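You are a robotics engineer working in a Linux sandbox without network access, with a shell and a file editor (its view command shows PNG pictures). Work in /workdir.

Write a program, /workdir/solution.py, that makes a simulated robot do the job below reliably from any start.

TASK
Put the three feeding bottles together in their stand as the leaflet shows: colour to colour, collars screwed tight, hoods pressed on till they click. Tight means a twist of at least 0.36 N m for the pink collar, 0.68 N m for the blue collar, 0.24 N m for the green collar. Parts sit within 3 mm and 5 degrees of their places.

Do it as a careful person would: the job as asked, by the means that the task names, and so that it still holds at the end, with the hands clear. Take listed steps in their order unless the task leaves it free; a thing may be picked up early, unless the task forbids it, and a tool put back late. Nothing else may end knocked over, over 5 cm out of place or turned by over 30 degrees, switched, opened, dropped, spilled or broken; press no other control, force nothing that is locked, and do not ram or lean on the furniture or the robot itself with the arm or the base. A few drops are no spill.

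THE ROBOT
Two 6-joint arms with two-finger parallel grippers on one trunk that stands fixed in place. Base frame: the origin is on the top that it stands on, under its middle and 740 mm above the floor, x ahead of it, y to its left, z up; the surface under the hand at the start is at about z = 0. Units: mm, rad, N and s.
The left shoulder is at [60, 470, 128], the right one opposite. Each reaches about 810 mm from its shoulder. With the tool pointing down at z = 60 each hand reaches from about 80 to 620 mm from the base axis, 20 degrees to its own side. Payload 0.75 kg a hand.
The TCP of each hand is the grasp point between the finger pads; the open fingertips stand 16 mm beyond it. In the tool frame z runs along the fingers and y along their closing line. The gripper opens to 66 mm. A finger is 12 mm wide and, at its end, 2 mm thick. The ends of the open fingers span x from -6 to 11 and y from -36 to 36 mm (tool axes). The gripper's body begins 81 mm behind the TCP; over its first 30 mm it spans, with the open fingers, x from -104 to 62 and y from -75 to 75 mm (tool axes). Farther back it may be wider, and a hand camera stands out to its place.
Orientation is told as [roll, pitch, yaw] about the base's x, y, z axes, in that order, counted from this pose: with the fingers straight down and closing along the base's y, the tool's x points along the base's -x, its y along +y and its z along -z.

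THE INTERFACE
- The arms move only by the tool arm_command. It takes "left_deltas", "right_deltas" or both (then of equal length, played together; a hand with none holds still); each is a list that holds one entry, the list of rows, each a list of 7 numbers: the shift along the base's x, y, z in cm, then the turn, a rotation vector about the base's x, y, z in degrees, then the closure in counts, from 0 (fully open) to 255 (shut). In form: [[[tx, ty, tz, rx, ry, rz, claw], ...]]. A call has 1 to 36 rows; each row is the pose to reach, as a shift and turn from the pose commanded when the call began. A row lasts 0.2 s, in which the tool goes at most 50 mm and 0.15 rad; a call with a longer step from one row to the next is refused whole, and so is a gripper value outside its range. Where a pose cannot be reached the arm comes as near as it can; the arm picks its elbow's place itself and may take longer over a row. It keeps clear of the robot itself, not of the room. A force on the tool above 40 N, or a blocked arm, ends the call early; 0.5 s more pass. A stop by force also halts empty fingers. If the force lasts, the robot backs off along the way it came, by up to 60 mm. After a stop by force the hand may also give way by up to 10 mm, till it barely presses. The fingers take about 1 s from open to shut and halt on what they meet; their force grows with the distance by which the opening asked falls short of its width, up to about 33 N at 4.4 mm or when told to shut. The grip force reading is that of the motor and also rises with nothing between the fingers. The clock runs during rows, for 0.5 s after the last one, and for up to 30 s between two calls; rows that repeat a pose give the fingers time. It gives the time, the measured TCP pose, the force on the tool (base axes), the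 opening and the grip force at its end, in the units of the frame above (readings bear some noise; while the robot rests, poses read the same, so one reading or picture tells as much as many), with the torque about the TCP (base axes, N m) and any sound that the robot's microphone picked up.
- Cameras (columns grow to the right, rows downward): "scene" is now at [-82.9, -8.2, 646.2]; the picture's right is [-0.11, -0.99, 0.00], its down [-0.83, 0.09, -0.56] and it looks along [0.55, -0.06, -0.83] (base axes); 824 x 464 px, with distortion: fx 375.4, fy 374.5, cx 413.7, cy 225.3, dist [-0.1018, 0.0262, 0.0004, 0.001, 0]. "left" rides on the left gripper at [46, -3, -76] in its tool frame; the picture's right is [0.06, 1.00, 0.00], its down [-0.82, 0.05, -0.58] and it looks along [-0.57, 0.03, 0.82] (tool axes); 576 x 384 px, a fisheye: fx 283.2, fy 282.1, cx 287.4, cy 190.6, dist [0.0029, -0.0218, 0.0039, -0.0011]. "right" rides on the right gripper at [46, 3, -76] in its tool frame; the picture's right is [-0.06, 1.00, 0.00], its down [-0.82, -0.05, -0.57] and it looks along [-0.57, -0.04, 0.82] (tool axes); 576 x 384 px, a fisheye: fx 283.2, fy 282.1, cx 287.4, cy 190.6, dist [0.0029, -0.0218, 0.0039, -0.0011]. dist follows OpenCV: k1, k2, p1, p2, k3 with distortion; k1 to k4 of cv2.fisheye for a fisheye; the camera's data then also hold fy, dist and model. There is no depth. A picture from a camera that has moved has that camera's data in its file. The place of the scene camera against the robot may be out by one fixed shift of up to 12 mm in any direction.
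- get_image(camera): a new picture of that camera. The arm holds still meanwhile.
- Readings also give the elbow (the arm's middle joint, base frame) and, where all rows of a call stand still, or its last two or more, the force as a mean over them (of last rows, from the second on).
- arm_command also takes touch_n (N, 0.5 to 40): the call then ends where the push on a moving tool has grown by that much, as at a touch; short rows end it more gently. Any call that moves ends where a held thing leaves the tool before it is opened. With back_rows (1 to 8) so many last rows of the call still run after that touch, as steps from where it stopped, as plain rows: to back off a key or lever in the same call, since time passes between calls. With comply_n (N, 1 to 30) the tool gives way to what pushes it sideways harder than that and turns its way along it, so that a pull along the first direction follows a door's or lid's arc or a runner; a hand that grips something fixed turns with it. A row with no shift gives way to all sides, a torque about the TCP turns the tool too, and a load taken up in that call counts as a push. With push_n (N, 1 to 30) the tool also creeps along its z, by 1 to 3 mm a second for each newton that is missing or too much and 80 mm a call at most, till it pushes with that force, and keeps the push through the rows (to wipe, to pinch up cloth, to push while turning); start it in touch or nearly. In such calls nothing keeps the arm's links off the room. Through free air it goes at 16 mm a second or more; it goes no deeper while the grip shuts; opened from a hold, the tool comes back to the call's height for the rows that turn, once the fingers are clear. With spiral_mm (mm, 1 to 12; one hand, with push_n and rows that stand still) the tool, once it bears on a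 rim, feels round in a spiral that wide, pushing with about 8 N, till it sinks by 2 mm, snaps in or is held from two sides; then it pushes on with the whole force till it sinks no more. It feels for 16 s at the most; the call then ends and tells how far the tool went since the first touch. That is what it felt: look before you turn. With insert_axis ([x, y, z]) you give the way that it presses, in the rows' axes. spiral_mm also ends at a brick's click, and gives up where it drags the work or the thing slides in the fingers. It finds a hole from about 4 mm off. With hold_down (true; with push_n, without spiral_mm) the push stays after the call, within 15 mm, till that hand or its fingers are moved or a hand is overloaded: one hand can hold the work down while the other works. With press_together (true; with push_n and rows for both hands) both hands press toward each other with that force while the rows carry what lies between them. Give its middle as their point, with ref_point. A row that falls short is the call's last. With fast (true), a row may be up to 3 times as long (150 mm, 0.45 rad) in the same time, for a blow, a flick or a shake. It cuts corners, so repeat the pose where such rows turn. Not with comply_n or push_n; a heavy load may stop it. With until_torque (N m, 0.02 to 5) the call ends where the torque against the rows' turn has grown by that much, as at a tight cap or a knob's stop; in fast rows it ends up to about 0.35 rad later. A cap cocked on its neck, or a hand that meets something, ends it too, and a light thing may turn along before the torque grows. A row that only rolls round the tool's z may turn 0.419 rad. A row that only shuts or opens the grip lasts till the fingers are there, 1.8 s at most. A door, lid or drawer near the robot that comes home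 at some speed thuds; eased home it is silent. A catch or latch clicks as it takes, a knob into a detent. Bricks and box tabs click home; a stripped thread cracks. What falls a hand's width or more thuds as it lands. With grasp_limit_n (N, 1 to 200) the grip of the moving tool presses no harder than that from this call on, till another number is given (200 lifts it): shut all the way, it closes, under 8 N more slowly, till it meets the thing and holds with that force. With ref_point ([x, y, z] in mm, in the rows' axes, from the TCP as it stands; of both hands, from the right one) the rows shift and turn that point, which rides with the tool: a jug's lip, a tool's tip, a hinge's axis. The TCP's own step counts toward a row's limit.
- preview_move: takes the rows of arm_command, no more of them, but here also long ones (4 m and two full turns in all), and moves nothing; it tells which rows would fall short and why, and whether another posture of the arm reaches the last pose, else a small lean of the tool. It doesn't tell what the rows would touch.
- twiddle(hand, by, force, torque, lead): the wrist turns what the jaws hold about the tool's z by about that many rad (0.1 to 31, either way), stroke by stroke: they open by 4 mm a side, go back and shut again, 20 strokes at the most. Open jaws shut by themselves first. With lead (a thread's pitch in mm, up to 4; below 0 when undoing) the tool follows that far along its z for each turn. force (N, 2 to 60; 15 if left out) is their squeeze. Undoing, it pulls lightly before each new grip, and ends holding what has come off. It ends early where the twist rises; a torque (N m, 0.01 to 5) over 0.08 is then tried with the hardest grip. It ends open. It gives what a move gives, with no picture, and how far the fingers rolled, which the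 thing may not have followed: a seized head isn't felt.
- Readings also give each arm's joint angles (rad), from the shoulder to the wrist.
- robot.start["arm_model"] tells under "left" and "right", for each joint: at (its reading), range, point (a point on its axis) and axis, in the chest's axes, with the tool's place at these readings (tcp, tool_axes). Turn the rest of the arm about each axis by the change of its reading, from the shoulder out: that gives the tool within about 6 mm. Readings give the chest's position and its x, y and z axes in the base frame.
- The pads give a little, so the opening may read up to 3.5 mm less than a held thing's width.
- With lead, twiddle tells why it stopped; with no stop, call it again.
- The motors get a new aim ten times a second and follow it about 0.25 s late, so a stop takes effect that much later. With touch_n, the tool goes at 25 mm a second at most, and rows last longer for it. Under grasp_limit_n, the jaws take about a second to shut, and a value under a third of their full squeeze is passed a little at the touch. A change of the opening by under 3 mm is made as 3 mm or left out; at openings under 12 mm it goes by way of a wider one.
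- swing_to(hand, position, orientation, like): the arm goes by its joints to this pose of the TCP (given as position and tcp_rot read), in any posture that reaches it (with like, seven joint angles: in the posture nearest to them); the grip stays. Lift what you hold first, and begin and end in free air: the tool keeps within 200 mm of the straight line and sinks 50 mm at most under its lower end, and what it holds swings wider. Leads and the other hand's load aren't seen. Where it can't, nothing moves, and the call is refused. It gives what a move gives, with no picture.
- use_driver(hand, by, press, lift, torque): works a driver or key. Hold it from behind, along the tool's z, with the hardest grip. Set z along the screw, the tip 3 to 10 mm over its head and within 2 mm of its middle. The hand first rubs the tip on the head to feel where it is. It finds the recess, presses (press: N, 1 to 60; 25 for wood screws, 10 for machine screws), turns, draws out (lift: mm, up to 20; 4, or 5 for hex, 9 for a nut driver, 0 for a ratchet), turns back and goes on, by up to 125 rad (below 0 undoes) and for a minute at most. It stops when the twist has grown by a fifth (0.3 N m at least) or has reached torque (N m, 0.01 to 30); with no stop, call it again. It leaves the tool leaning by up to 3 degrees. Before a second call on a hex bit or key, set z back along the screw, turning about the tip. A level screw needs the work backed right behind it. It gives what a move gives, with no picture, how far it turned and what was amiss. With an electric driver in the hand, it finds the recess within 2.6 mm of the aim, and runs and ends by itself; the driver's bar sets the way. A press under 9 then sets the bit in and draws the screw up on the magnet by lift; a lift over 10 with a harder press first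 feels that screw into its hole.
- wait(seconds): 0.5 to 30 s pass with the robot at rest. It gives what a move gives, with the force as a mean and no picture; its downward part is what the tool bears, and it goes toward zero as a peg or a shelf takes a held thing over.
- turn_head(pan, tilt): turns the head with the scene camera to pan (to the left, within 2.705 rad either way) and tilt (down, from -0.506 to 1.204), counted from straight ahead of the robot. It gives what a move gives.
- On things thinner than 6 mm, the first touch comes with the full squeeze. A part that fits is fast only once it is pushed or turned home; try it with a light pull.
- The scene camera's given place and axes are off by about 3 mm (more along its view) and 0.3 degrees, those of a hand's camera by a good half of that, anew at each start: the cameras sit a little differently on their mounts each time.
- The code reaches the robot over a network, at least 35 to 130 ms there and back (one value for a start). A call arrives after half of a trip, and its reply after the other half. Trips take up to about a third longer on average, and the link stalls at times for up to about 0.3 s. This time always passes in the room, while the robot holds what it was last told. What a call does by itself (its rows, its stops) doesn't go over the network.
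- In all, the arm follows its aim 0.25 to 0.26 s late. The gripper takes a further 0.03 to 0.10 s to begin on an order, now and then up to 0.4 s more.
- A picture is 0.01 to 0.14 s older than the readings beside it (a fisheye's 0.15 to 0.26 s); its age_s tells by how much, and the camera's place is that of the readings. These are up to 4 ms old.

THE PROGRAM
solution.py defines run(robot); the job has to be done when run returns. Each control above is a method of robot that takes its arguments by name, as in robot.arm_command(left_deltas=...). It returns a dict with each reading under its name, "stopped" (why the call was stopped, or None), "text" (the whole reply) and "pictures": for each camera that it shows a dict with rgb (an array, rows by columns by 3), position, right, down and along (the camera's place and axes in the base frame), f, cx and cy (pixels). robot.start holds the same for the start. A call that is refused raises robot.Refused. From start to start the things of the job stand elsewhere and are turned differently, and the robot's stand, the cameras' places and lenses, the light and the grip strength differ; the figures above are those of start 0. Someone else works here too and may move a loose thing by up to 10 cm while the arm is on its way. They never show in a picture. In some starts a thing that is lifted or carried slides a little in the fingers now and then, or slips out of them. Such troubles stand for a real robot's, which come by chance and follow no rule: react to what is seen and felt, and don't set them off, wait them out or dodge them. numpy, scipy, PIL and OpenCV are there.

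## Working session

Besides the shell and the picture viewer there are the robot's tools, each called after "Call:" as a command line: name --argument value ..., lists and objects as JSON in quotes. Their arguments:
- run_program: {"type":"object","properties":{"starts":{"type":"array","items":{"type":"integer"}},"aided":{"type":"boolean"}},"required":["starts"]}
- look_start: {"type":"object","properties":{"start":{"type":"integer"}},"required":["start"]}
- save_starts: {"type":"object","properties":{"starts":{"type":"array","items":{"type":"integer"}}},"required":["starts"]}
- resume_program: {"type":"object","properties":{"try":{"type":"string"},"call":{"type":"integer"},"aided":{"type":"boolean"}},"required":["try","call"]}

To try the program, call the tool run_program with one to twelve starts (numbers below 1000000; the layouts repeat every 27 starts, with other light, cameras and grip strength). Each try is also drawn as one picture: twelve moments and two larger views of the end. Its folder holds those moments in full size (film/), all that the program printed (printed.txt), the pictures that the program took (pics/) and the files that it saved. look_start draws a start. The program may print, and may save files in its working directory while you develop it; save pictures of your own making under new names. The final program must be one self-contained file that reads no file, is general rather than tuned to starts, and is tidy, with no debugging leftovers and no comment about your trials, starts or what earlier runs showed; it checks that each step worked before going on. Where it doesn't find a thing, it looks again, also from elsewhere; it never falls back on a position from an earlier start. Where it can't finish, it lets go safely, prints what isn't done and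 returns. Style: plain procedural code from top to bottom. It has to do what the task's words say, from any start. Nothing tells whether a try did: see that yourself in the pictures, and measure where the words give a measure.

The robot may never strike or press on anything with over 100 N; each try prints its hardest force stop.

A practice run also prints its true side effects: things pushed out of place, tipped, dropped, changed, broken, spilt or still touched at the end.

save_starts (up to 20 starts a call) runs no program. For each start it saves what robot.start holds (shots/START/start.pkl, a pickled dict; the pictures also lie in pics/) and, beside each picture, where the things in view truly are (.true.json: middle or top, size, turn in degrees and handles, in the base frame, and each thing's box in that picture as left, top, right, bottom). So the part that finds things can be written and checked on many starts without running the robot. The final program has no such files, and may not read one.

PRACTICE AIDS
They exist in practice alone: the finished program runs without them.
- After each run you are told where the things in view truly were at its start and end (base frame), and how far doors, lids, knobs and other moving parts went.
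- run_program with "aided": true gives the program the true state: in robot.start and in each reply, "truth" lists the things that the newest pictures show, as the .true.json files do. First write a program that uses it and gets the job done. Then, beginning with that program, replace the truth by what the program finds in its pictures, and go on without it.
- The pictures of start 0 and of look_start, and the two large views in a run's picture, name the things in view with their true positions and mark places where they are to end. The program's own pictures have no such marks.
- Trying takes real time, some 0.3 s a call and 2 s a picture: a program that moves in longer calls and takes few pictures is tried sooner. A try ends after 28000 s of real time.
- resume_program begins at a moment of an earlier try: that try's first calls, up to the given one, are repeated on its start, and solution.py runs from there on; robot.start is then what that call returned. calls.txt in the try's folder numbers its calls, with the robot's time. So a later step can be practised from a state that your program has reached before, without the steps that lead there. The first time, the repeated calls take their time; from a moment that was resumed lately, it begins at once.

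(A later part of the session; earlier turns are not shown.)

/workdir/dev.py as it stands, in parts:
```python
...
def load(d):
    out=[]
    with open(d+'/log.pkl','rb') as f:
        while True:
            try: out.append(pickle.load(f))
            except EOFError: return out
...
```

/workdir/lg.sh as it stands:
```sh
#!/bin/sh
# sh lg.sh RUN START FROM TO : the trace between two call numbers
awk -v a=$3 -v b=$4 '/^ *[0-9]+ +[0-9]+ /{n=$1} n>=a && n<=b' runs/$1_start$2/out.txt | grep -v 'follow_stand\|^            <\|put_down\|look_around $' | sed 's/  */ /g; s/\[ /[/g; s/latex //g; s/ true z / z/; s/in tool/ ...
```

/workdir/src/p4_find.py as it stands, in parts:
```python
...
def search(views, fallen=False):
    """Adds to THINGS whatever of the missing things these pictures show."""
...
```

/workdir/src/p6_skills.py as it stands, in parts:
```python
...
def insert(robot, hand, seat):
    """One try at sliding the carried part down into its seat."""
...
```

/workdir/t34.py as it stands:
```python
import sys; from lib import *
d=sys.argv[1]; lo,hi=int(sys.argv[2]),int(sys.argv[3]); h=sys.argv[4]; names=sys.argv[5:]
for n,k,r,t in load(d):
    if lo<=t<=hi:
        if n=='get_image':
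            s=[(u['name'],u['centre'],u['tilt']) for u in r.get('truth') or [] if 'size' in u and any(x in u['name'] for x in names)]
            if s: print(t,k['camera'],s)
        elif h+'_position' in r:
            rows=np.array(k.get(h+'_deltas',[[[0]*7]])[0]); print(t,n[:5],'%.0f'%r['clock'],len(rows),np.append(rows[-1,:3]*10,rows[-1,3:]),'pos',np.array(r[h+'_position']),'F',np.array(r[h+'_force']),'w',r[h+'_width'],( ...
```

```bash
cd /workdir; cat > t37.py <<'E'
import sys,re; from lib import *
for d in sorted(glob.glob('runs/%s_start*'%sys.argv[1])):
    L={t:(n,k,r) for n,k,r,t in load(d)}; col=None; low=None
    for l in open(d+'/out.txt'):
        a=re.match(r' *(\d+) +(\d+) +put_in +(\w+) <(\w+) (\w+)',l)
        if a: col=a[4] if a[5]=='hood' else None; print(end='\n%s %s %s: '%(d[-2:],a[1],col) if col else '')
        a=re.search(r'lower -> ([-\d.]+) \(aim -2\) off \[(.*?)\]',l)
        if a and col: low=a
        a=re.match(r' *(\d+) .*seat_seen -> off \[(.*?)\]',l)
        if a and col and low:
            T={u['name']:u for t in range(int(a[1])-2,int(a[1])+1) for u in L[t][2].get('truth') or []}
            h,c=T.get(col+' hood'),T.get(col+' collar')
            if h and c:
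                o=np.array(h['centre'])-c['centre']; print(end='[%d,%d z%d t%d/%d|%.0f,%.0f] '%(o[0],o[1],o[2]-29,h['tilt'],c['tilt'],*np.array(a[2].split(),float)[:2]))
            low=None
E
python3 t37.py 022 | cut -c1-220
```

```text
10 491 pink: [0,0 z1 t1/1|1,-0] 
10 531 blue: [0,0 z5 t2/0|0,0] [1,-1 z4 t1/0|0,-1] [1,1 z5 t1/0|1,-0] [1,0 z7 t2/1|1,-1] [1,-1 z5 t1/0|0,-1] [2,0 z5 t2/0|0,-0] [1,1 z5 t2/0|1,0] 
10 614 blue: [-3,1 z52 t0/0|-4,0] [1,1 z5 t1/0|0,0] [0,0 z2 t2/0|-0,-0] 
10 662 green: [1,1 z6 t2/0|0,1] [3,1 z8 t3/1|3,0] [0,-3 z4 t4/0|-0,-2] [0,0 z1 t2/0|-0,-0] 
11 486 pink: [3,-1 z5 t3/1|2,-1] [2,2 z5 t2/1|0,1] [2,2 z5 t2/0|1,1] [1,1 z5 t1/1|0,0] [1,5 z4 t6/0|0,1] [0,0 z6 t2/0|0,0] [0,0 z1 t1/0|-0,-1] 
11 573 blue: [0,0 z1 t1/0|-0,1] 
11 614 green: [1,0 z1 t1/0|1,-1] 
43 517 pink: [1,2 z2 t4/0|-0,-0] [1,3 z6 t1/0|1,3] [3,1 z7 t1/1|3,1] [1,1 z1 t2/0|0,2] 
43 579 blue: [3,-2 z3 t6/0|-0,-0] [2,-1 z5 t1/0|0,-0] [-2,-1 z5 t3/0|-2,-0] [1,1 z6 t3/1|0,0] [1,-6 z3 t8/0|-0,-2] [2,-1 z5 t1/0|-0,-0] [1,1 z4 t2/1|1,1] 
43 675 green: [0,-1 z2 t2/0|0,-1] 
44 548 pink: [0,0 z2 t2/0|1,1] 
44 590 blue: [-1,-1 z5 t1/1|0,-0] [-1,-2 z7 t1/0|-0,-1] [0,1 z1 t1/0|1,0] 
44 642 green: [0,-1 z1 t2/1|1,-1] 
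45 495 pink: [0,1 z1 t0/0|-0,0] 
45 536 blue: [3,0 z5 t2/1|1,-0] [1,-1 z6 t1/1|-1,-1] [-1,0 z2 t1/1|-2,0] 
45 612 green: [1,-1 z5 t0/0|2,-2] [0,-1 z1 t2/1|0,-2] 
46 870 pink: [1,-1 z2 t2/1|-0,1] 
46 913 blue: [0,0 z1 t1/0|-0,0] [2,-1 z3 t5/0|-0,1] [2,-3 z5 t3/0|2,-2] [1,-1 z1 t2/1|-0,0] 
47 532 blue: [1,-1 z1 t3/1|-1,-1] 
47 570 green: [3,1 z7 t1/1|2,1] [3,3 z4 t5/0|0,3] [1,2 z5 t2/0|-0,2] [3,0 z7 t1/1|2,0] [3,2 z5 t3/0|1,3] [2,1 z5 t1/0|0,1] [3,1 z6 t0/1|1,1] 
47 654 green: [-1,1 z47 t1/0|-2,2] [2,0 z6 t0/0|1,1] [1,1 z1 t5/1|-1,1] 
48 665 pink: [0,0 z1 t1/1|0,1] 
48 707 blue: [1,0 z5 t2/1|0,2] [0,-4 z6 t1/1|1,-1] [1,-3 z7 t0/0|0,-0] [0,0 z1 t3/1|-0,3] 
48 791 green: [-1,-1 z1 t3/1|-0,2] 
49 560 pink: [2,1 z4 t3/0|0,0] [2,1 z3 t4/0|0,1] [2,2 z3 t5/0|0,0] [1,-1 z5 t0/1|1,0] [1,5 z4 t5/0|-0,3] [1,1 z5 t1/0|0,-0] 
49 638 blue: [0,0 z1 t1/0|-1,2] 
49 680 green: [2,-1 z2 t6/1|-1,1] [3,-4 z6 t0/0|2,-3] [2,-1 z6 t0/0|1,0] [1,-1 z3 t3/0|-0,1] [1,-2 z7 t0/0|1,-1] [2,-2 z7 t1/0|0,-1] [1,-2 z5 t2/0|0,0] 
49 764 green: [-2,4 z53 t1/0|-4,5] [4,-2 z5 t4/1|2,-0] [1,-3 z7 t1/1|-0,-2] [0,-3 z7 t1/1|-0,-3] [0,-1 z6 t1/1|0,0] [1,-4 z7 t1/1|0,-2] [2,-1 z7 t1/1|2,-0] [2,-1 z7 t1/0|1,-0] 
49 849 green: [-1,2 z52 t1/0|-3,3] [4,-4 z3 t8/0|0,0] [1,-3 z3 t4/0|-0,1] [-1,-4 z7 t2/0|-0,-2] [1,-1 z5 t1/0|0,1] [0,-1 z6 t1/0|0,0] [2,-3 z7 t1/0|3,-2] [3,-1 z7 t2/0|2,-1] 
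49 936 green: [-3,1 z52 t0/0|-4,3] [2,-1 z5 t3/1|1,0] [1,-4 z6 t0/0|0,-2] [0,-3 z9 t4/0|-0,-3] [2,0 z7 t2/1|1,1] [0,-3 z8 t3/1|-1,-2] [0,-3 z9 t5/0|1,-2] [2,0 z6 t0/1|1,1] 
49 1021 green: [-2,1 z53 t0/0|-3,2] [2,-2 z5 t3/0|1,0] [2,-3 z5 t3/0|1,-0] [-1,-1 z8 t3/1|-2,-1] [1,-1 z6 t1/0|1,0] [2,-2 z7 t1/0|1,-1] [1,-2 z8 t2/0|1,-2] [2,0 z7 t1/0|1,1] 
50 506 pink: [4,-1 z4 t7/0|3,1] [1,-1 z2 t5/1|1,2] 
50 557 blue: [2,-1 z7 t0/1|2,-0] [1,-3 z6 t0/0|1,-2] [2,-2 z6 t0/1|1,-0] [2,-1 z6 t1/0|0,0] [0,0 z2 t1/0|-1,2] 
50 690 green: [1,1 z1 t2/0|0,1] 
51 355 green: [1,0 z5 t1/0|0,-1] [3,-2 z4 t5/1|1,-2] [2,-4 z3 t7/1|0,-1] [1,0 z1 t1/0|-0,0] 
52 299 green: [0,0 z5 t0/2|0,-0] [0,-5 z7 t1/1|-1,-4] [0,-4 z4 t5/1|-0,-2] [0,-3 z7 t2/1|0,-2] [0,-3 z4 t6/1|-0,-2] [0,-1 z1 t1/0|0,0] 
```

```bash
cd /workdir; sh lg.sh 022 47 168 300 | cut -c1-190 | head -80
```

```text
 168 186 lower -> 4.98 (aim -2) off [-1.2 -1.9] F [2.7 -1.6 3.8] w 21.6 
 171 186 check_hold -> <teat [528.7 37.2 143.9] 0°> err [1.7 6.1 0.9] z166 tilt 1 yaw 85 T [21.9 0.1 19.3] [-45.8 0.2 -34.4] sup 0.94 w 21.6 
 171 186 seat_seen -> off [-1.5 -0.9 4.1] lean 0.2 seat-nominal [0.8 -2.7 2.2] sup 0.95/0.8 0.54/0.1 0.53/0.8 err [1.7 6.0 0.8] z166 tilt 1 yaw 85 
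 176 190 seat_seen -> off [-0.0 -7.2 6.8] lean 23.9 seat-nominal [0.5 -0.9 -0.3] sup 0.57/0.9 0.27/0.5 0.47/0.8 err [-0.1 -5.1 4.1] z161 tilt 60 yaw 125 
 176 190 check_seated -> False 
Setback: the teat doesn't sit right
 178 195 transfer <teat [531.1 34.6 144.0] 24°> <teat [530.6 42.7 137.5] 0° in pink>
 182 199 search -> missing [] 
 182 199 find_again -> <teat [531.9 33.5 144.4] 27°> => <teat [605.1 -258.7 5.8] 1°> err [2.9 1.5 -2.2] z31 tilt 0 yaw 90 
 182 199 refit -> <teat [605.1 -258.7 5.8] 1°> err [2.9 1.5 -2.2] z31 tilt 0 yaw 90 sup 1.00 
Setback: the teat needs another grip
 182 199 transfer <teat [651.1 -48.5 7.5] 2°> <teat [529.0 42.3 137.5] 0° in pink>
 182 199 watching_joints -> left [563.5 171.9 159.1] axes(tilt 42 head -104) 
 187 209 refit -> <teat [650.3 -49.2 7.6] 0°> err [1.5 1.9 -0.4] z31 tilt 0 yaw -87 sup 0.83 
 187 209 pick_up right <teat [650.3 -49.2 7.6] 0°> axes(tilt 52 head 23)
 188 212 settle -> [0.6 1.4 2.1] F [-7.8 -5.5 1.3] w 46.5 
 189 215 close_on -> right teat F [-6.5 -4.7 1.7] w 22.4 
 191 217 check_hold -> <teat [647.3 -51.3 51.1] 2°> err [-1.0 0.8 1.1] z73 tilt 1 yaw -87 T [19.8 0.4 18.5] [-45.6 -0.2 -34.8] sup 0.63 w 21.3 
 191 217 put_in right <teat [529.0 42.3 137.5] 0° in pink>
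 195 220 check_hold -> <teat [529.1 43.4 178.3] 0°> err [-0.9 0.3 0.3] z201 tilt 1 yaw -71 T [20.1 0.7 19.3] [-45.3 -0.4 -35.1] sup 0.74 w 21.3 
 195 220 seat_seen -> off [0.6 2.6 40.8] lean 0.2 seat-nominal [-0.7 -0.1 0.0] sup 0.69/0.8 0.00/0.0 0.52/0.8 err [-0.6 0.5 0.2] z201 tilt 1 yaw -71 
 199 225 settle -> [0.5 0.5 -16.4] F [3.0 4.5 12.0] w 21.6 
 200 228 lower -> 21.77 (aim -2) off [4.2 5.3] F [-1.0 1.0 22.1] w 25.5 
 203 228 check_hold -> <teat [524.1 37.8 161.3] 16°> err [-3.1 -3.0 -0.6] z184 tilt 4 yaw -72 T [24.6 -0.2 8.2] [-55.2 0.0 -15.2] sup 0.53 w 25.5 
 203 228 seat_seen -> off [-5.7 -4.0 24.7] lean 15.9 seat-nominal [0.8 0.1 -0.8] sup 0.50/0.8 0.00/0.0 0.16/0.7 err [-3.1 -3.1 -0.5] z184 tilt 4 yaw -72 
 208 234 check_hold -> <teat [530.8 44.4 182.2] 1°> err [-0.1 -2.2 -1.8] z207 tilt 13 yaw -37 T [23.8 0.1 9.9] [-55.4 0.4 -14.7] sup 0.66 w 21.8 
 208 234 seat_seen -> off [1.4 6.3 46.3] lean 2.4 seat-nominal [0.8 -0.8 -1.2] sup 0.72/0.7 0.44/0.1 0.35/0.7 err [0.7 0.8 -1.5] z207 tilt 13 yaw -37 
 212 240 settle -> [3.3 -2.7 -18.8] F [2.4 4.3 17.7] w 24.7 
 213 243 lower -> 28.44 (aim -2) off [-4.2 5.6] F [-3.5 -0.5 28.7] w 26.3 
 216 243 check_hold -> <teat [526.5 51.1 164.9] 8°> err [1.0 1.5 -2.3] z190 tilt 11 yaw -41 T [21.7 0.9 17.0] [-54.7 -0.5 -17.1] sup 0.44 w 26.3 
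 216 243 seat_seen -> off [-3.9 13.9 30.1] lean 8.9 seat-nominal [1.3 -1.9 -2.0] sup 0.44/0.8 0.56/0.2 0.24/0.7 err [1.4 2.9 -1.8] z190 tilt 11 yaw -41 
 221 247 check_hold -> <teat [531.5 36.3 179.8] 3°> err [0.1 0.3 -0.3] z203 tilt 3 yaw -37 T [19.9 0.4 15.5] [-54.8 0.2 -16.8] sup 0.88 w 21.6 
 221 247 seat_seen -> off [2.3 -2.0 42.9] lean 2.7 seat-nominal [0.8 -1.3 -0.5] sup 0.83/0.6 0.81/0.2 0.84/0.7 err [0.7 1.6 -0.2] z203 tilt 3 yaw -37 
 225 252 settle -> [1.5 0.6 -12.2] F [2.4 1.6 14.8] w 24.7 
 226 255 lower -> 22.21 (aim -2) off [-2.2 0.9] F [-0.3 -1.9 21.6] w 25.5 
 229 255 check_hold -> <teat [527.5 39.1 157.8] 5°> err [0.5 0.5 -1.3] z182 tilt 7 yaw -42 T [21.0 -0.3 15.8] [-54.8 0.9 -16.8] sup 0.42 w 25.5 
 229 255 seat_seen -> off [-2.7 -0.0 21.4] lean 4.6 seat-nominal [1.0 -2.0 -1.1] sup 0.44/0.8 0.47/0.2 0.45/0.7 err [0.9 1.2 -1.3] z182 tilt 7 yaw -42 
 234 260 check_hold -> <teat [531.8 38.0 181.8] 1°> err [0.9 0.7 -0.2] z205 tilt 2 yaw -42 T [19.5 0.1 15.4] [-54.5 0.0 -17.6] sup 0.85 w 21.6 
 234 260 seat_seen -> off [2.1 -1.3 44.7] lean 1.1 seat-nominal [0.3 -2.0 -0.3] sup 0.84/0.6 0.69/0.1 0.67/0.6 err [1.0 0.8 -0.2] z205 tilt 2 yaw -42 
 238 265 settle -> [2.3 0.8 -13.6] F [2.3 1.2 15.0] w 22.9 
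 239 267 lower -> 22.91 (aim -2) off [-2.6 1.0] F [-0.5 0.6 21.3] w 25.5 
 242 267 check_hold -> <teat [526.5 39.3 158.9] 3°> err [-0.0 0.0 -1.1] z183 tilt 5 yaw -44 T [20.9 0.3 14.6] [-55.0 0.1 -16.2] sup 0.40 w 25.5 
 242 267 seat_seen -> off [-2.9 1.0 22.6] lean 3.6 seat-nominal [0.3 -1.8 -0.5] sup 0.42/0.8 0.50/0.1 0.39/0.8 err [0.3 1.5 -0.5] z183 tilt 5 yaw -44 
 246 272 settle -> [2.1 2.1 -10.0] F [4.1 3.0 21.5] w 26.0 
 247 275 lower -> 20.12 (aim -2) off [-0.8 -1.4] F [0.6 -0.3 27.2] w 26.8 
 250 275 check_hold -> <teat [528.8 38.3 157.9] 6°> err [0.8 1.1 -0.3] z181 tilt 7 yaw -50 T [19.2 0.6 15.5] [-54.6 -0.2 -17.4] sup 0.50 w 26.8 
 250 275 seat_seen -> off [-1.3 -2.6 21.8] lean 6.5 seat-nominal [1.1 -0.0 -0.5] sup 0.34/0.8 0.75/0.1 0.82/0.4 err [1.0 1.8 0.6] z181 tilt 7 yaw -50 
 254 280 settle -> [4.0 3.3 -9.9] F [-3.8 -2.8 28.0] w 27.8 
 255 282 lower -> 17.53 (aim -2) off [-9.3 0.1] F [-5.9 -4.7 35.0] w 28.6 
 258 282 check_hold -> <teat [522.1 42.5 157.0] 3°> err [2.5 2.6 4.0] z176 tilt 5 yaw -65 T [15.3 0.3 16.5] [-54.0 -0.2 -19.0] sup 0.38 w 28.6 
 258 282 seat_seen -> off [-11.0 -1.9 19.5] lean 4.0 seat-nominal [3.5 1.8 -0.3] sup 0.38/0.7 0.44/0.1 0.43/0.7 err [2.8 2.4 3.6] z176 tilt 5 yaw -65 
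 ? 259 arm_command [('right hand out of reach, approached as far as the arm can', "row 1 (row 1: the arm can't take that pose from this posture; short by 14.0 mm and 0.05
Setback: out of reach
 259 283 put_back right
 261 284 check_hold -> <teat [522.6 42.5 156.4] 4°> err [4.5 2.9 3.4] z176 tilt 6 yaw -65 T [15.5 -0.2 17.0] [-54.6 -0.5 -17.4] sup 0.37 w 28.6 
 263 289 command_anew -> right off [-0.6 1.0 9.9] 
 ! 264 None | thud
 267 293 check_hold -> <teat [382.1 -154.4 50.5] 9°> err [1.8 0.9 0.2] z73 tilt 9 yaw -54 T [20.3 0.3 14.0] [-54.8 -0.4 -16.7] sup 0.84 w 21.3 
 269 296 lower -> -0.75 (aim -2) off [0.4 0.2] F [-3.3 -3.2 4.2] w 21.3 
 274 299 refit -> <teat [389.0 -146.7 8.9] 2°> err [1.3 0.8 0.9] z31 tilt 0 yaw -54 sup 0.94 
 276 303 move_aside <teat [281.7 519.4 51.1] 165°> <green ring [367.4 79.1 19.3] 0°> <blue ring [449.4 60.7 19.5] 0°> <pink ring [532.5 41.2 18.7] 0°>
 276 303 transfer <teat [389.0 -146.7 8.9] 2°> <teat [449.4 60.7 138.5] 0° in blue>
 276 303 watching_joints -> left [483.9 190.3 160.1] axes(tilt 42 head -104) 
 281 310 refit -> <teat [389.1 -146.1 8.7] 0°> err [1.0 0.9 0.7] z31 tilt 0 yaw -54 sup 0.92 
 281 310 pick_up right <teat [389.1 -146.1 8.7] 0°> axes(tilt 37 head 75)
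 283 313 settle -> [1.1 -0.0 0.4] F [0.9 0.7 0.9] w 46.0 
 284 316 close_on -> right teat F [0.0 0.3 2.7] w 22.9 
 286 317 check_hold -> <teat [381.8 -142.8 51.6] 1°> err [1.2 0.9 0.6] z74 tilt 1 yaw -55 T [16.2 -0.3 25.9] [-35.1 1.2 -45.3] sup 0.98 w 21.8 
 286 317 put_in right <teat [449.4 60.7 138.5] 0° in blue>
 290 321 check_hold -> <teat [444.5 58.9 182.2] 1°> err [0.0 -0.0 1.2] z204 tilt 2 yaw -82 T [18.2 0.3 24.9] [-35.7 0.5 -44.8] sup 0.95 w 21.6 
 290 321 seat_seen -> off [-3.2 0.9 43.9] lean 2.2 seat-nominal [0.4 -2.9 -0.2] sup 0.94/0.8 1.00/0.1 0.80/0.8 err [0.3 0.2 1.0] z204 tilt 2 yaw -82 
 294 326 settle -> [-1.3 1.6 2.3] F [6.2 7.5 0.2] w 21.6 
 295 327 lower -> 1.48 (aim -2) off [1.6 -0.6] F [0.3 -0.2 1.5] w 21.6 
 298 327 check_hold -> <teat [449.1 57.5 139.5] 0°> err [0.1 0.5 1.5] z161 tilt 1 yaw -82 T [18.4 0.5 25.1] [-36.1 -0.4 -44.5] sup 0.97 w 21.6 
 298 327 seat_seen -> off [1.5 -0.3 1.1] lean 0.7 seat-nominal [0.7 -0.1 -0.1] sup 0.93/0.6 0.00/0.0 0.68/0.4 err [0.3 0.7 1.2] z161 tilt 1 yaw -82 
```

```bash
cd /workdir; for s in 43 46 48; do echo "== $s"; grep -B5 -A6 "didn't get hold of the collar" runs/022_start$s/out.txt | grep -v follow_stand | sed 's/  */ /g; s/\[ /[/g' | cut -c1-200 | head -24; done
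```

```text
== 43
 ? 438 arm_command [('stopped in row 3 (right hand)', 'the torque grew by the amount asked; the commanded pose is now the measured one')] []
 ! 438 stopped in row 3 (right hand): the torque grew by the amount asked; the commanded pose is now the measured one | None
 445 618 screw_stroke -> turned 0 head 23/25.97 own 0.18 hold 0.05 wary 0 z 149.1 F [2.8 -4.5 15.4] w 54.1 hold F [-0.6 0.7 1.0] w 52.0 
 447 624 command_anew -> right off [1.4 3.1 13.3] 
 449 626 close_on X right collar F [-1.2 -2.6 12.4] w 49.6
Setback: the right hand didn't get hold of the collar
 453 632 screw_collar <green ring [366.6 -23.5 19.9] 0°> plan(right tilt 18 first 131 stroke 110 hold h82 tilt 76 merit 27)
 455 636 command_anew -> left off [-0.4 1.0 -1.3] 
 460 641 settle -> [-0.8 0.6 0.8] F [-3.7 3.7 1.2] w 66.0 
 461 643 close_on -> left bottle F [-0.5 1.7 1.8] w 52.4 
== 46
 546 681 refit -> <blue collar [595.6 335.5 7.7] 15°> err [0.7 4.5 -0.2] true z 19 tilt 16 yaw 112 sup 0.82 
 546 681 pick_up left <blue collar [595.6 335.5 7.7] 15°> axes(tilt 9 head 76)
 548 684 settle -> [-0.2 -1.4 1.1] F [-3.6 0.8 0.9] w 66.0 
 550 687 close_on X left collar F [-3.5 1.2 1.3] w 0.0
Setback: the left hand didn't get hold of the collar
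 552 690 transfer <blue collar [595.6 335.5 7.7] 15°> <blue collar [446.4 35.3 135.4] 0° in blue>
 556 692 search -> missing [] 
 556 692 find_again -> <blue collar [595.6 335.5 7.7] 15°> => <blue collar [662.0 411.2 -0.1] 1°> err [1.2 5.1 -0.6] true z 12 tilt 0 yaw 97 
 556 692 search -> missing [] 
 556 692 find_again -> <blue collar [662.2 411.1 -0.1] 0°> => <blue collar [661.7 410.7 0.4] 1°> err [0.9 4.7 -0.1] true z 12 tilt 0 yaw 97 
--
 ? 757 arm_command [('stopped in row 5 (left hand)', 'the torque grew by the amount asked; the commanded pose is now the measured one')] []
 ! 757 stopped in row 5 (left hand): the torque grew by the amount asked; the commanded pose is now the measured one | None
 764 1058 screw_stroke -> turned 561 head -106/-103.76 own 0.15 hold 0.12 wary 0 z 142.4 F [-8.3 0.4 16.1] w 53.6 hold F [0.4 -0.1 -1.2] w 52.1 
 766 1064 command_anew -> left off [2.4 -2.9 15.1] 
 768 1067 close_on X left collar F [-1.9 1.7 10.9] w 45.6
Setback: the left hand didn't get hold of the collar
 772 1074 screw_collar <blue ring [443.4 38.0 18.4] 1°> plan(left tilt 25 first 6 stroke 110 hold h70 tilt 85 merit 26)
 774 1078 command_anew -> right off [-0.8 -0.4 -1.0] 
 779 1082 settle -> [-0.0 0.6 1.1] F [-5.1 -6.0 0.6] w 66.0 
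 780 1083 close_on -> right bottle F [-4.5 -3.4 1.8] w 52.1 
== 48
 ? 542 arm_command [('stopped in row 5 (right hand)', 'the torque grew by the amount asked; the commanded pose is now the measured one')] []
 ! 542 stopped in row 5 (right hand): the torque grew by the amount asked; the commanded pose is now the measured one | None
 549 764 screw_stroke -> turned 560 head -7/-4.55 own 0.14 hold -0.10 wary 0 z 144.3 F [2.4 -7.6 14.1] w 53.7 hold F [-0.8 2.5 0.0] w 51.9 
 551 770 command_anew -> right off [1.9 1.6 12.3] 
 553 772 close_on X right collar F [-1.5 -2.3 10.6] w 45.6
Setback: the right hand didn't get hold of the collar
 557 779 screw_collar <blue ring [450.4 -40.2 19.2] 1°> plan(right tilt 25 first 105 stroke 110 hold h70 tilt 85 merit 26)
 559 784 command_anew -> left off [-0.3 0.1 -0.6] 
 564 788 settle -> [0.3 0.9 0.8] F [-5.2 3.9 1.9] w 66.0 
 565 790 close_on -> left bottle F [-5.7 5.6 1.8] w 51.9 
```

```bash
cd /workdir; python3 t34.py runs/022_start43 434 452 right "green collar" | cut -c1-170; python3 t34.py runs/022_start46 520 556 left "blue collar" | grep -v "left \[\|right \[" | cut -c1-150 | head -30;  sh lg.sh 022 46 500 546 | cut -c1-200
```

```text
434 arm_c 604 2 [-1.9  2.4  8.5  1.1  0.3  0.5  0. ] pos [362.6 -17.3 156.9] F [-0.3 -0.6 -3.1] w 66.0  
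435 arm_c 605 2 [ 3.  -0.2 -1.3 -0.2 -0.9 -0.3  0. ] pos [365.3 -16.4 158.4] F [ 0.7 -0.3 -1.9] w 66.0  
436 arm_c 606 2 [  0.   0.   0.   0.   0.   0. 255.] pos [364.6 -17.3 161.2] F [-3.7 -3.1 -2.8] w 54.1  
437 arm_c 607 2 [ 26.2 -32.2 -63.6 -12.3  -3.5  -1.5 255. ] pos [363.3 -18.5 157.7] F [-4.5  6.3 32.5] w 54.1  
438 arm_c 609 15 [ -51.5   28.1    9.9    5.2   -0.3 -111.1  255. ] pos [360.7 -22.2 158.2] F [-6.1 -5.2 -2.7] w 54.1 stopped in row 3 (right hand): the torque grew by th
439 arm_c 610 3 [ 25.7 -24.5 -35.7  -4.9   0.8  -1.1 255. ] pos [361.7 -21.5 157.9] F [-8.   0.8 18.1] w 54.1  
440 arm_c 611 2 [ -2.8  -1.8   7.6   0.7  -0.4  -3.1 255. ] pos [361.5 -22.8 157.9] F [-0.5 10.3 16.3] w 54.1  
441 arm_c 612 2 [ -1.1   0.1   0.2   0.3  -0.1  -2.3 255. ] pos [361.6 -22.8 157.9] F [-1.5  8.  16.6] w 54.1  
442 arm_c 613 2 [ -1.1   0.2   0.2   0.4  -0.1  -2.3 255. ] pos [361.4 -23.8 158. ] F [-0.3 10.2 17. ] w 54.1  
443 arm_c 614 2 [ -1.1   0.3   0.3   0.4  -0.1  -2.4 255. ] pos [361.4 -24.2 158.1] F [-0.5  9.3 16.3] w 54.1  
444 arm_c 614 2 [ -1.2   0.4   0.3   0.4  -0.1  -2.4 255. ] pos [361.5 -24.3 158.5] F [-0.3  9.6 15.7] w 54.1  
445 arm_c 618 13 [-41.1  29.2  -3.7   4.9   4.3 -84.8 255. ] pos [360.  -24.3 157.8] F [ 2.8 -4.5 15.4] w 54.1  
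446 arm_c 623 20 [ 29.8   2.1  41.2   7.1  -7.8 111.5   0. ] pos [365.4 -14.2 169.9] F [-7.1 -6.6 -2.2] w 66.0  
447 swing 624 1 [0 0 0 0 0 0 0] pos [365.6 -14.3 168.8] F [ 4.2  5.5 15. ] w 66.0  
448 arm_c 625 2 [  0.   0.   0.   0.   0.   0. 255.] pos [362.3 -17.8 168.4] F [-1.6 -2.7 13.9] w 49.6  
449 arm_c 626 2 [  0.   0.   0.   0.   0.   0. 255.] pos [362.4 -17.6 168.4] F [-1.2 -2.6 12.4] w 49.6  
450 arm_c 627 2 [0. 0. 0. 0. 0. 0. 0.] pos [364.9 -15.  168.6] F [ 0.2  0.8 10.3] w 65.3  
451 arm_c 629 7 [ 24.8 -24.9  79.6   2.3  -0.5  -0.4   0. ] pos [391.2 -42.3 231.2] F [-8.3 -7.2 -4.1] w 65.6  
452 arm_c 630 1 [0 0 0 0 0 0 0] pos [391.6 -42.1 231.3] F [-7.6 -6.7 -4. ] w 65.6  
520 scene [('blue collar', [595.0, 334.0, 19.0], 16)]
522 arm_c 654 6 [  5.8  50.5 -58.8   0.3   0.4   0.6   0. ] pos [388.3 293.9  26. ] F [ 0.3 -0.9  0.2] w 65.7  
523 arm_c 655 2 [-1.6  3.3  0.4  0.7  0.4  0.3  0. ] pos [387.  296.5  25.4] F [ 1.9 -2.9  2.8] w 65.7  
524 arm_c 656 2 [  0.   0.   0.   0.   0.   0. 255.] pos [386.  298.2  25.6] F [-0.4 -3.8  4.1] w 54.2  
525 arm_c 658 7 [  1.5  -2.3  70.   -1.   -0.5   0.  255. ] pos [385.  301.1  85. ] F [-0.2  0.7 -3.2] w 54.2  
527 arm_c 665 29 [ 134.7 -245.7  132.3    2.1  -10.8 -158.8  255. ] pos [527.5  55.7 216.5] F [-8.8  6.4 -2.7] w 54.2  
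529 scene [('blue collar', [595.0, 334.0, 19.0], 16)]
531 arm_c 667 5 [ -1.2  -0.8 -51.1   1.9   0.7  -0.4 255. ] pos [526.5  56.5 172.2] F [ 0.2 -0.1  0.6] w 54.2  
532 arm_c 668 2 [ -0.1  -2.2   6.3  -0.8  -0.1  -0.2 255. ] pos [525.1  54.9 171.8] F [-2.2  0.6 -0.2] w 54.2  
533 arm_c 669 4 [ -0.8   0.9 -16.5   0.3   0.5   0.2 255. ] pos [525.1  53.5 162.9] F [1.8 0.1 1.8] w 54.2  
534 arm_c 670 3 [  0.1   0.   -7.    0.   -0.    0.  255. ] pos [525.4  53.2 157.5] F [1.2 0.1 5.9] w 54.2  
536 scene [('blue collar', [595.0, 334.0, 19.0], 16)]
538 arm_c 672 2 [0. 0. 0. 0. 0. 0. 0.] pos [525.4  52.9 155.2] F [ 0.9 -0.6  2.8] w 66.0  
539 arm_c 674 7 [-10.4  48.2  68.9  -0.8  -0.9   0.2   0. ] pos [512.9  96.5 209.3] F [ 8.3 -5.3  1.4] w 66.0  
541 scene [('blue collar', [595.0, 334.0, 19.0], 16)]
543 arm_c 681 25 [  81.8  232.5 -127.    -6.2   49.1  143.7    0. ] pos [589.  330.4  94.2] F [-9.1  2.7 -2.1] w 66.0  
545 scene [('blue collar', [595.0, 334.0, 19.0], 16)]
547 arm_c 683 6 [  3.    8.2 -74.4   0.6  -0.1   0.3   0. ] pos [594.3 334.8  23.6] F [ 0.2 -1.   1.7] w 66.0  
548 arm_c 684 2 [ 2.6  1.1  5.5  0.4 -0.4 -0.   0. ] pos [594.3 338.   23.9] F [-3.6  0.8  0.9] w 66.0  
549 arm_c 686 2 [  0.   0.   0.   0.   0.   0. 255.] pos [595.3 338.6  24.5] F [-3.2  0.6  1.3] w 0.0  
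550 arm_c 687 2 [  0.   0.   0.   0.   0.   0. 255.] pos [595.3 338.7  24.5] F [-3.5  1.2  1.3] w 0.0  
551 arm_c 688 2 [  0.    0.    0.    0.    0.    0.  176.9] pos [594.3 339.7  24. ] F [-8.2  1.9 -0.2] w 20.1  
552 arm_c 690 7 [ -8.3 -12.9  84.4  -0.2  -0.8  -1.  176.9] pos [586.8 332.   93.6] F [-0.4  0.3 -3.6] w 20.1  
553 arm_c 692 4 [-2.7 -3.5 -7.4 -1.  -0.  -0.5  0. ] pos [587.8 327.7  91. ] F [ 8.9 -3.5  0.1] w 65.7  
555 scene [('blue collar', [661.0, 406.0, 12.0], 0)]
 500 627 close_on -> right teat F [-7.3 -3.2 0.5] w 22.3 
 502 629 check_hold -> <teat [605.3 -257.8 50.5] 0°> err [3.3 3.2 0.5] z73 tilt 0 yaw 90 T [13.8 0.1 27.7] [-21.6 -0.0 -53.1] sup 0.94 w 21.7 
 502 629 put_in right <teat [362.6 12.7 137.6] 0° in green>
 506 632 check_hold -> <teat [361.7 14.3 179.6] 1°> err [1.0 1.5 1.6] z201 tilt 1 yaw 113 T [13.9 -0.4 27.2] [-22.0 -0.2 -52.9] sup 0.93 w 21.7 
 506 632 seat_seen -> off [-2.6 1.7 42.6] lean 1.0 seat-nominal [1.4 -0.1 -0.7] sup 0.93/0.6 0.89/0.2 0.45/0.8 err [1.0 1.5 1.6] z201 tilt 1 yaw 113 
 507 634 settle -> [0.5 -0.1 2.2] F [4.8 9.5 1.6] w 21.7 
 508 636 lower -> 1.37 (aim -2) off [0.4 0.3] F [3.1 7.7 3.7] w 21.7 
 511 636 check_hold -> <teat [364.4 13.1 138.5] 1°> err [0.7 2.1 1.5] z160 tilt 0 yaw 113 T [14.1 -0.1 27.0] [-22.9 -0.5 -52.5] sup 0.99 w 21.7 
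 511 636 seat_seen -> off [-0.2 -0.3 1.5] lean 0.8 seat-nominal [0.4 -0.4 -0.5] sup 0.97/0.7 0.91/0.2 0.41/0.4 err [0.8 2.1 1.4] z160 tilt 0 yaw 113 
 516 640 seat_seen -> off [1.3 0.1 0.1] lean 1.0 seat-nominal [-0.1 -0.4 0.5] sup 1.00/1.0 0.90/0.6 0.33/0.5 err [1.2 1.9 1.0] z160 tilt 0 yaw 113 
 516 640 check_seated -> True 
 516 640 transfer <pink collar [390.6 300.4 8.6] 0°> <pink collar [528.0 56.0 135.2] 0° in pink>
 516 640 watching_joints -> right [530.8 -78.5 155.4] axes(tilt 42 head 90) 
 521 652 refit -> <pink collar [390.7 302.5 9.2] 0°> err [0.7 2.5 0.7] z20 tilt 0 yaw -115 sup 0.73 
 521 652 pick_up left <pink collar [390.7 302.5 9.2] 0°> axes(tilt 38 head 83)
 523 655 settle -> [0.1 0.2 0.6] F [1.9 -2.9 2.8] w 65.7 
 526 658 check_hold -> <pink collar [387.5 305.4 67.4] 3°> err [0.8 3.0 -0.1] z79 tilt 1 yaw -114 T [11.5 0.5 16.4] [-38.0 0.1 -42.8] sup 0.88 w 54.2 
 526 658 put_in left <pink collar [528.0 56.0 135.2] 0° in pink>
 530 665 check_hold -> <pink collar [530.4 57.4 194.8] 1°> err [2.5 4.2 0.3] z206 tilt 3 yaw 87 T [12.7 0.4 15.7] [-38.6 0.4 -42.3] sup 0.75 w 54.2 
 530 665 seat_seen -> off [2.5 -0.1 58.6] lean 1.3 seat-nominal [0.3 -0.0 0.8] sup 0.71/0.9 0.40/0.2 0.74/0.8 err [2.7 3.5 0.1] z206 tilt 3 yaw 87 
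 532 668 settle -> [0.3 0.2 1.6] F [-2.2 0.6 -0.2] w 54.2 
 533 669 lower -> 5.00 (aim 2) off [-0.3 -1.6] F [1.8 0.1 1.8] w 54.2 
 534 670 lower -> -0.39 (aim -2) off [0.0 -1.9] F [1.2 0.1 5.9] w 54.2 
 537 670 check_hold -> <pink collar [528.2 55.1 136.9] 1°> err [2.2 3.9 1.4] z147 tilt 0 yaw 87 T [11.6 0.5 15.2] [-37.6 0.4 -43.2] sup 0.77 w 54.2 
 537 670 seat_seen -> off [1.1 -0.2 -0.8] lean 0.2 seat-nominal [-0.8 0.3 2.1] sup 0.73/0.7 0.67/0.1 0.87/0.6 err [2.3 4.0 1.4] z147 tilt 0 yaw 87 
 542 674 seat_seen -> off [0.8 -0.1 -0.8] lean 0.4 seat-nominal [-1.3 0.6 2.0] sup 0.91/0.9 0.76/0.4 0.89/0.9 err [2.4 4.6 0.9] z147 tilt 0 yaw 87 
 542 674 check_seated -> True 
 542 674 transfer <blue collar [596.0 335.5 7.8] 15°> <blue collar [446.8 35.2 135.4] 0° in blue>
 546 681 refit -> <blue collar [595.6 335.5 7.7] 15°> err [0.7 4.5 -0.2] z19 tilt 16 yaw 112 sup 0.82 
 546 681 pick_up left <blue collar [595.6 335.5 7.7] 15°> axes(tilt 9 head 76)
```

```bash
cd /workdir; cat > t38.py <<'E'
import sys,re; from lib import *
# after each stop: the true command, inferred at the next swing_to (absolute) from the jump in the pose before/after
for d in sorted(glob.glob('runs/%s_start*'%sys.argv[1])):
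    L=load(d); 
    for i,(n,k,r,t) in enumerate(L):
        if r.get('stopped'):
            h='left' if 'left hand' in r['stopped'] else 'right'
            for j in range(i+1,min(i+40,len(L))):
                n2,k2,r2,t2=L[j]
                if r2.get('stopped'): break
                if n2=='swing_to' and k2['hand']==h and 'refused' not in r2:
                    prev=[x[2] for x in L[i:j] if h+'_position' in x[2]][-1]
                    P=np.array(r[h+'_position'])+sum(np.array(x[1][h+'_deltas'][0][-1][:3])*10 for x in L[i+1:j] if h+'_deltas' in x[1])
                    print(d[-2:],t,h[0],r['stopped'].split(':')[1][:14],t2,'believed cmd - pos',P-prev[h+'_position'],'| abs cmd - pos',np.array(k2['position'])-r2[h+'_position'],'Fz %.0f'%r2[h+'_force'][2])
                    break
E
python3 t38.py 022; python3 - <<'E'
import sys; sys.path.insert(0,'/workdir')
from dev import load
for n,k,r,t in load('/workdir/runs/022_start43'):
    if t==438: print(r['text'])
E
```

```text
10 347 r  the torque gr 355 believed cmd - pos [-3.8 -0.1 11.3] | abs cmd - pos [-2.7  0.6 24.2] Fz -1
10 400 r  the torque gr 406 believed cmd - pos [ 2.3  0.4 -1.9] | abs cmd - pos [-2.4  0.7 19.2] Fz 1
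10 468 r  the torque gr 477 believed cmd - pos [ 2.  -0.9 -0.7] | abs cmd - pos [ 3.1 -0.2  8.8] Fz -3
11 342 r  the torque gr 353 believed cmd - pos [-2.9 -5.4  6.6] | abs cmd - pos [-0.9 -3.6 22.8] Fz 1
11 396 r  the torque gr 402 believed cmd - pos [ 1.3 -0.2 -2. ] | abs cmd - pos [-2.5  1.4 22. ] Fz 0
11 462 r  the torque gr 471 believed cmd - pos [ 2.2 -2.4 -2.7] | abs cmd - pos [ 2.3 -0.6  9.8] Fz -2
43 339 r  the torque gr 350 believed cmd - pos [-2.  -5.1  6.8] | abs cmd - pos [-0.5 -3.8 23.3] Fz 4
43 393 r  the torque gr 402 believed cmd - pos [ 2.5 -0.3 -2.1] | abs cmd - pos [-2.6  2.1 23.8] Fz 2
43 438 r  the torque gr 447 believed cmd - pos [ 2.4 -1.9 -1.3] | abs cmd - pos [ 1.9 -3.8 -5.8] Fz 15
43 493 r  the torque gr 503 believed cmd - pos [-0.2 -2.9  7.9] | abs cmd - pos [ 0.7 -2.4 22. ] Fz -3
44 408 r  the torque gr 421 believed cmd - pos [-2.3 -5.2  5.1] | abs cmd - pos [-0.  -3.3 22.3] Fz 2
44 466 r  the torque gr 479 believed cmd - pos [-4.7  0.9  2.4] | abs cmd - pos [-1.9  0.8  8.9] Fz -1
44 526 r  the torque gr 534 believed cmd - pos [ 1.7 -2.4 -2.5] | abs cmd - pos [ 2.  -0.9 10.1] Fz -5
45 40 r  the held thin 45 believed cmd - pos [-2.2  1.6  4.7] | abs cmd - pos [-1.3  2.   9.8] Fz -0
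45 359 r  the torque gr 369 believed cmd - pos [-3.9 -2.   6.7] | abs cmd - pos [-4.  -0.8 21.7] Fz 1
45 414 r  the torque gr 426 believed cmd - pos [-2.1 -0.1 -2.4] | abs cmd - pos [-1.7  1.6 11.6] Fz -4
45 473 r  the torque gr 481 believed cmd - pos [ 1.4 -2.6 -2.3] | abs cmd - pos [ 1.8 -1.4 10.1] Fz 0
45 595 r  the force on  602 believed cmd - pos [-1.1 -4.4 12.2] | abs cmd - pos [ 0.6 -2.6 22.7] Fz -2
46 707 l  the torque gr 715 believed cmd - pos [-1.2  4.3 12.8] | abs cmd - pos [-0.7  3.9 23.3] Fz 4
46 757 l  the torque gr 766 believed cmd - pos [-1.3 -1.8 -0.5] | abs cmd - pos [ 1.2  3.9 -6.7] Fz 14
46 788 l  the torque gr 798 believed cmd - pos [0.9 3.  0.1] | abs cmd - pos [ 0.8  2.3 10.7] Fz 2
46 847 l  the torque gr 855 believed cmd - pos [-4.8  0.9  8.9] | abs cmd - pos [-2.6  0.3 21.7] Fz -4
47 111 r  the held thin 114 believed cmd - pos [ 0.   0.3 -0.8] | abs cmd - pos [ 4.9  1.1 17.9] Fz 0
47 447 l  the torque gr 454 believed cmd - pos [ 0.3 -2.  -2. ] | abs cmd - pos [ 1.6  1.6 21.8] Fz 1
48 493 r  the torque gr 502 believed cmd - pos [ 1.9 -2.6 -2.5] | abs cmd - pos [ 2.  -0.8  9.8] Fz -3
48 542 r  the torque gr 551 believed cmd - pos [ 1.  -1.2 -1.1] | abs cmd - pos [-4.2  1.8 -3.2] Fz 13
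48 575 r  the torque gr 586 believed cmd - pos [-1.7  1.5 -2.8] | abs cmd - pos [-1.7  1.6 10.6] Fz -3
48 642 r  the torque gr 651 believed cmd - pos [-3.9 -0.5 11.3] | abs cmd - pos [-3.1  0.6 26.7] Fz -2
48 760 r  the force on  767 believed cmd - pos [-3.  -1.8 13. ] | abs cmd - pos [-3.1 -0.8 20.5] Fz 3
49 418 r  the torque gr 428 believed cmd - pos [-4.   0.9 10.6] | abs cmd - pos [-3.2  0.1 25.6] Fz -2
49 477 r  the torque gr 490 believed cmd - pos [-0.3 -3.9 10.5] | abs cmd - pos [-0.1 -2.8 21.1] Fz 0
49 537 r  the torque gr 546 believed cmd - pos [ 1.1 -1.2 -1.4] | abs cmd - pos [ 2.5 -0.   8.4] Fz -3
50 354 r  the torque gr 362 believed cmd - pos [-2.9 -1.4 11.4] | abs cmd - pos [-3.2  0.4 21.3] Fz -1
50 405 r  the torque gr 411 believed cmd - pos [ 2.6 -0.8 -1.1] | abs cmd - pos [-2.   1.2 22.4] Fz 1
50 483 r  the torque gr 492 believed cmd - pos [-2.5 -4.9  6. ] | abs cmd - pos [-0.9 -3.6 23.1] Fz 3
50 618 r  the force on  625 believed cmd - pos [-3.2 -2.  12.2] | abs cmd - pos [-3.  -0.8 23.2] Fz -3
51 333 r  the torque gr 341 believed cmd - pos [-4.7 -2.2  8.1] | abs cmd - pos [-3.5 -0.7 26.4] Fz -3
51 406 l  the force on  413 believed cmd - pos [-5.1  2.1  6.2] | abs cmd - pos [-4.1  0.4 19.6] Fz 1
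51 428 l  the force on  435 believed cmd - pos [-5.2 -0.  14.1] | abs cmd - pos [-3.1  0.3 24.1] Fz 1
51 449 l  the force on  456 believed cmd - pos [-5.8  3.   6.2] | abs cmd - pos [-4.1  0.7 20.7] Fz 2
52 277 r  the torque gr 285 believed cmd - pos [ 0.6 -2.4 -2.2] | abs cmd - pos [ 2.1 -0.9 10.9] Fz -4
clock: 608.6
left_position: [377.0, -15.0, 107.9]
left_tcp_rot: [0.007, -1.229, -1.527]
left_force: [-1.2, 0.5, 0.7]
left_ft_torque: [-0.14, -0.11, 0.06]
left_width: 52.0
left_grip_force: 29.8
left_joint angles: [0.768, 0.494, 0.0, 1.759, 1.833, 0.73, -2.224]
left_elbow: [200.1, 335.1, 363.9]
right_position: [360.7, -22.2, 158.2]
right_tcp_rot: [-0.042, -0.438, 2.075]
right_force: [-6.1, -5.2, -2.7]
right_ft_torque: [0.14, 0.02, -0.11]
right_width: 54.1
right_grip_force: 30.2
right_joint angles: [0.836, 0.513, 0.0, 1.127, 0.41, 1.328, -1.297]
right_elbow: [193.9, -322.0, 360.1]
right joints allow a turn about the tool's z of: [4.363, -1.745]
chest position: [0.1, -0.1, 128.0]
chest axes: [[1.0, 0.0, 0.0], [0.0, 1.0, 0.0], [0.0, 0.0, 1.0]]
head pan, tilt: [-0.002, 0.901]
stopped in row 3 (right hand): the torque grew by the amount asked; the commanded pose is now the measured one
```

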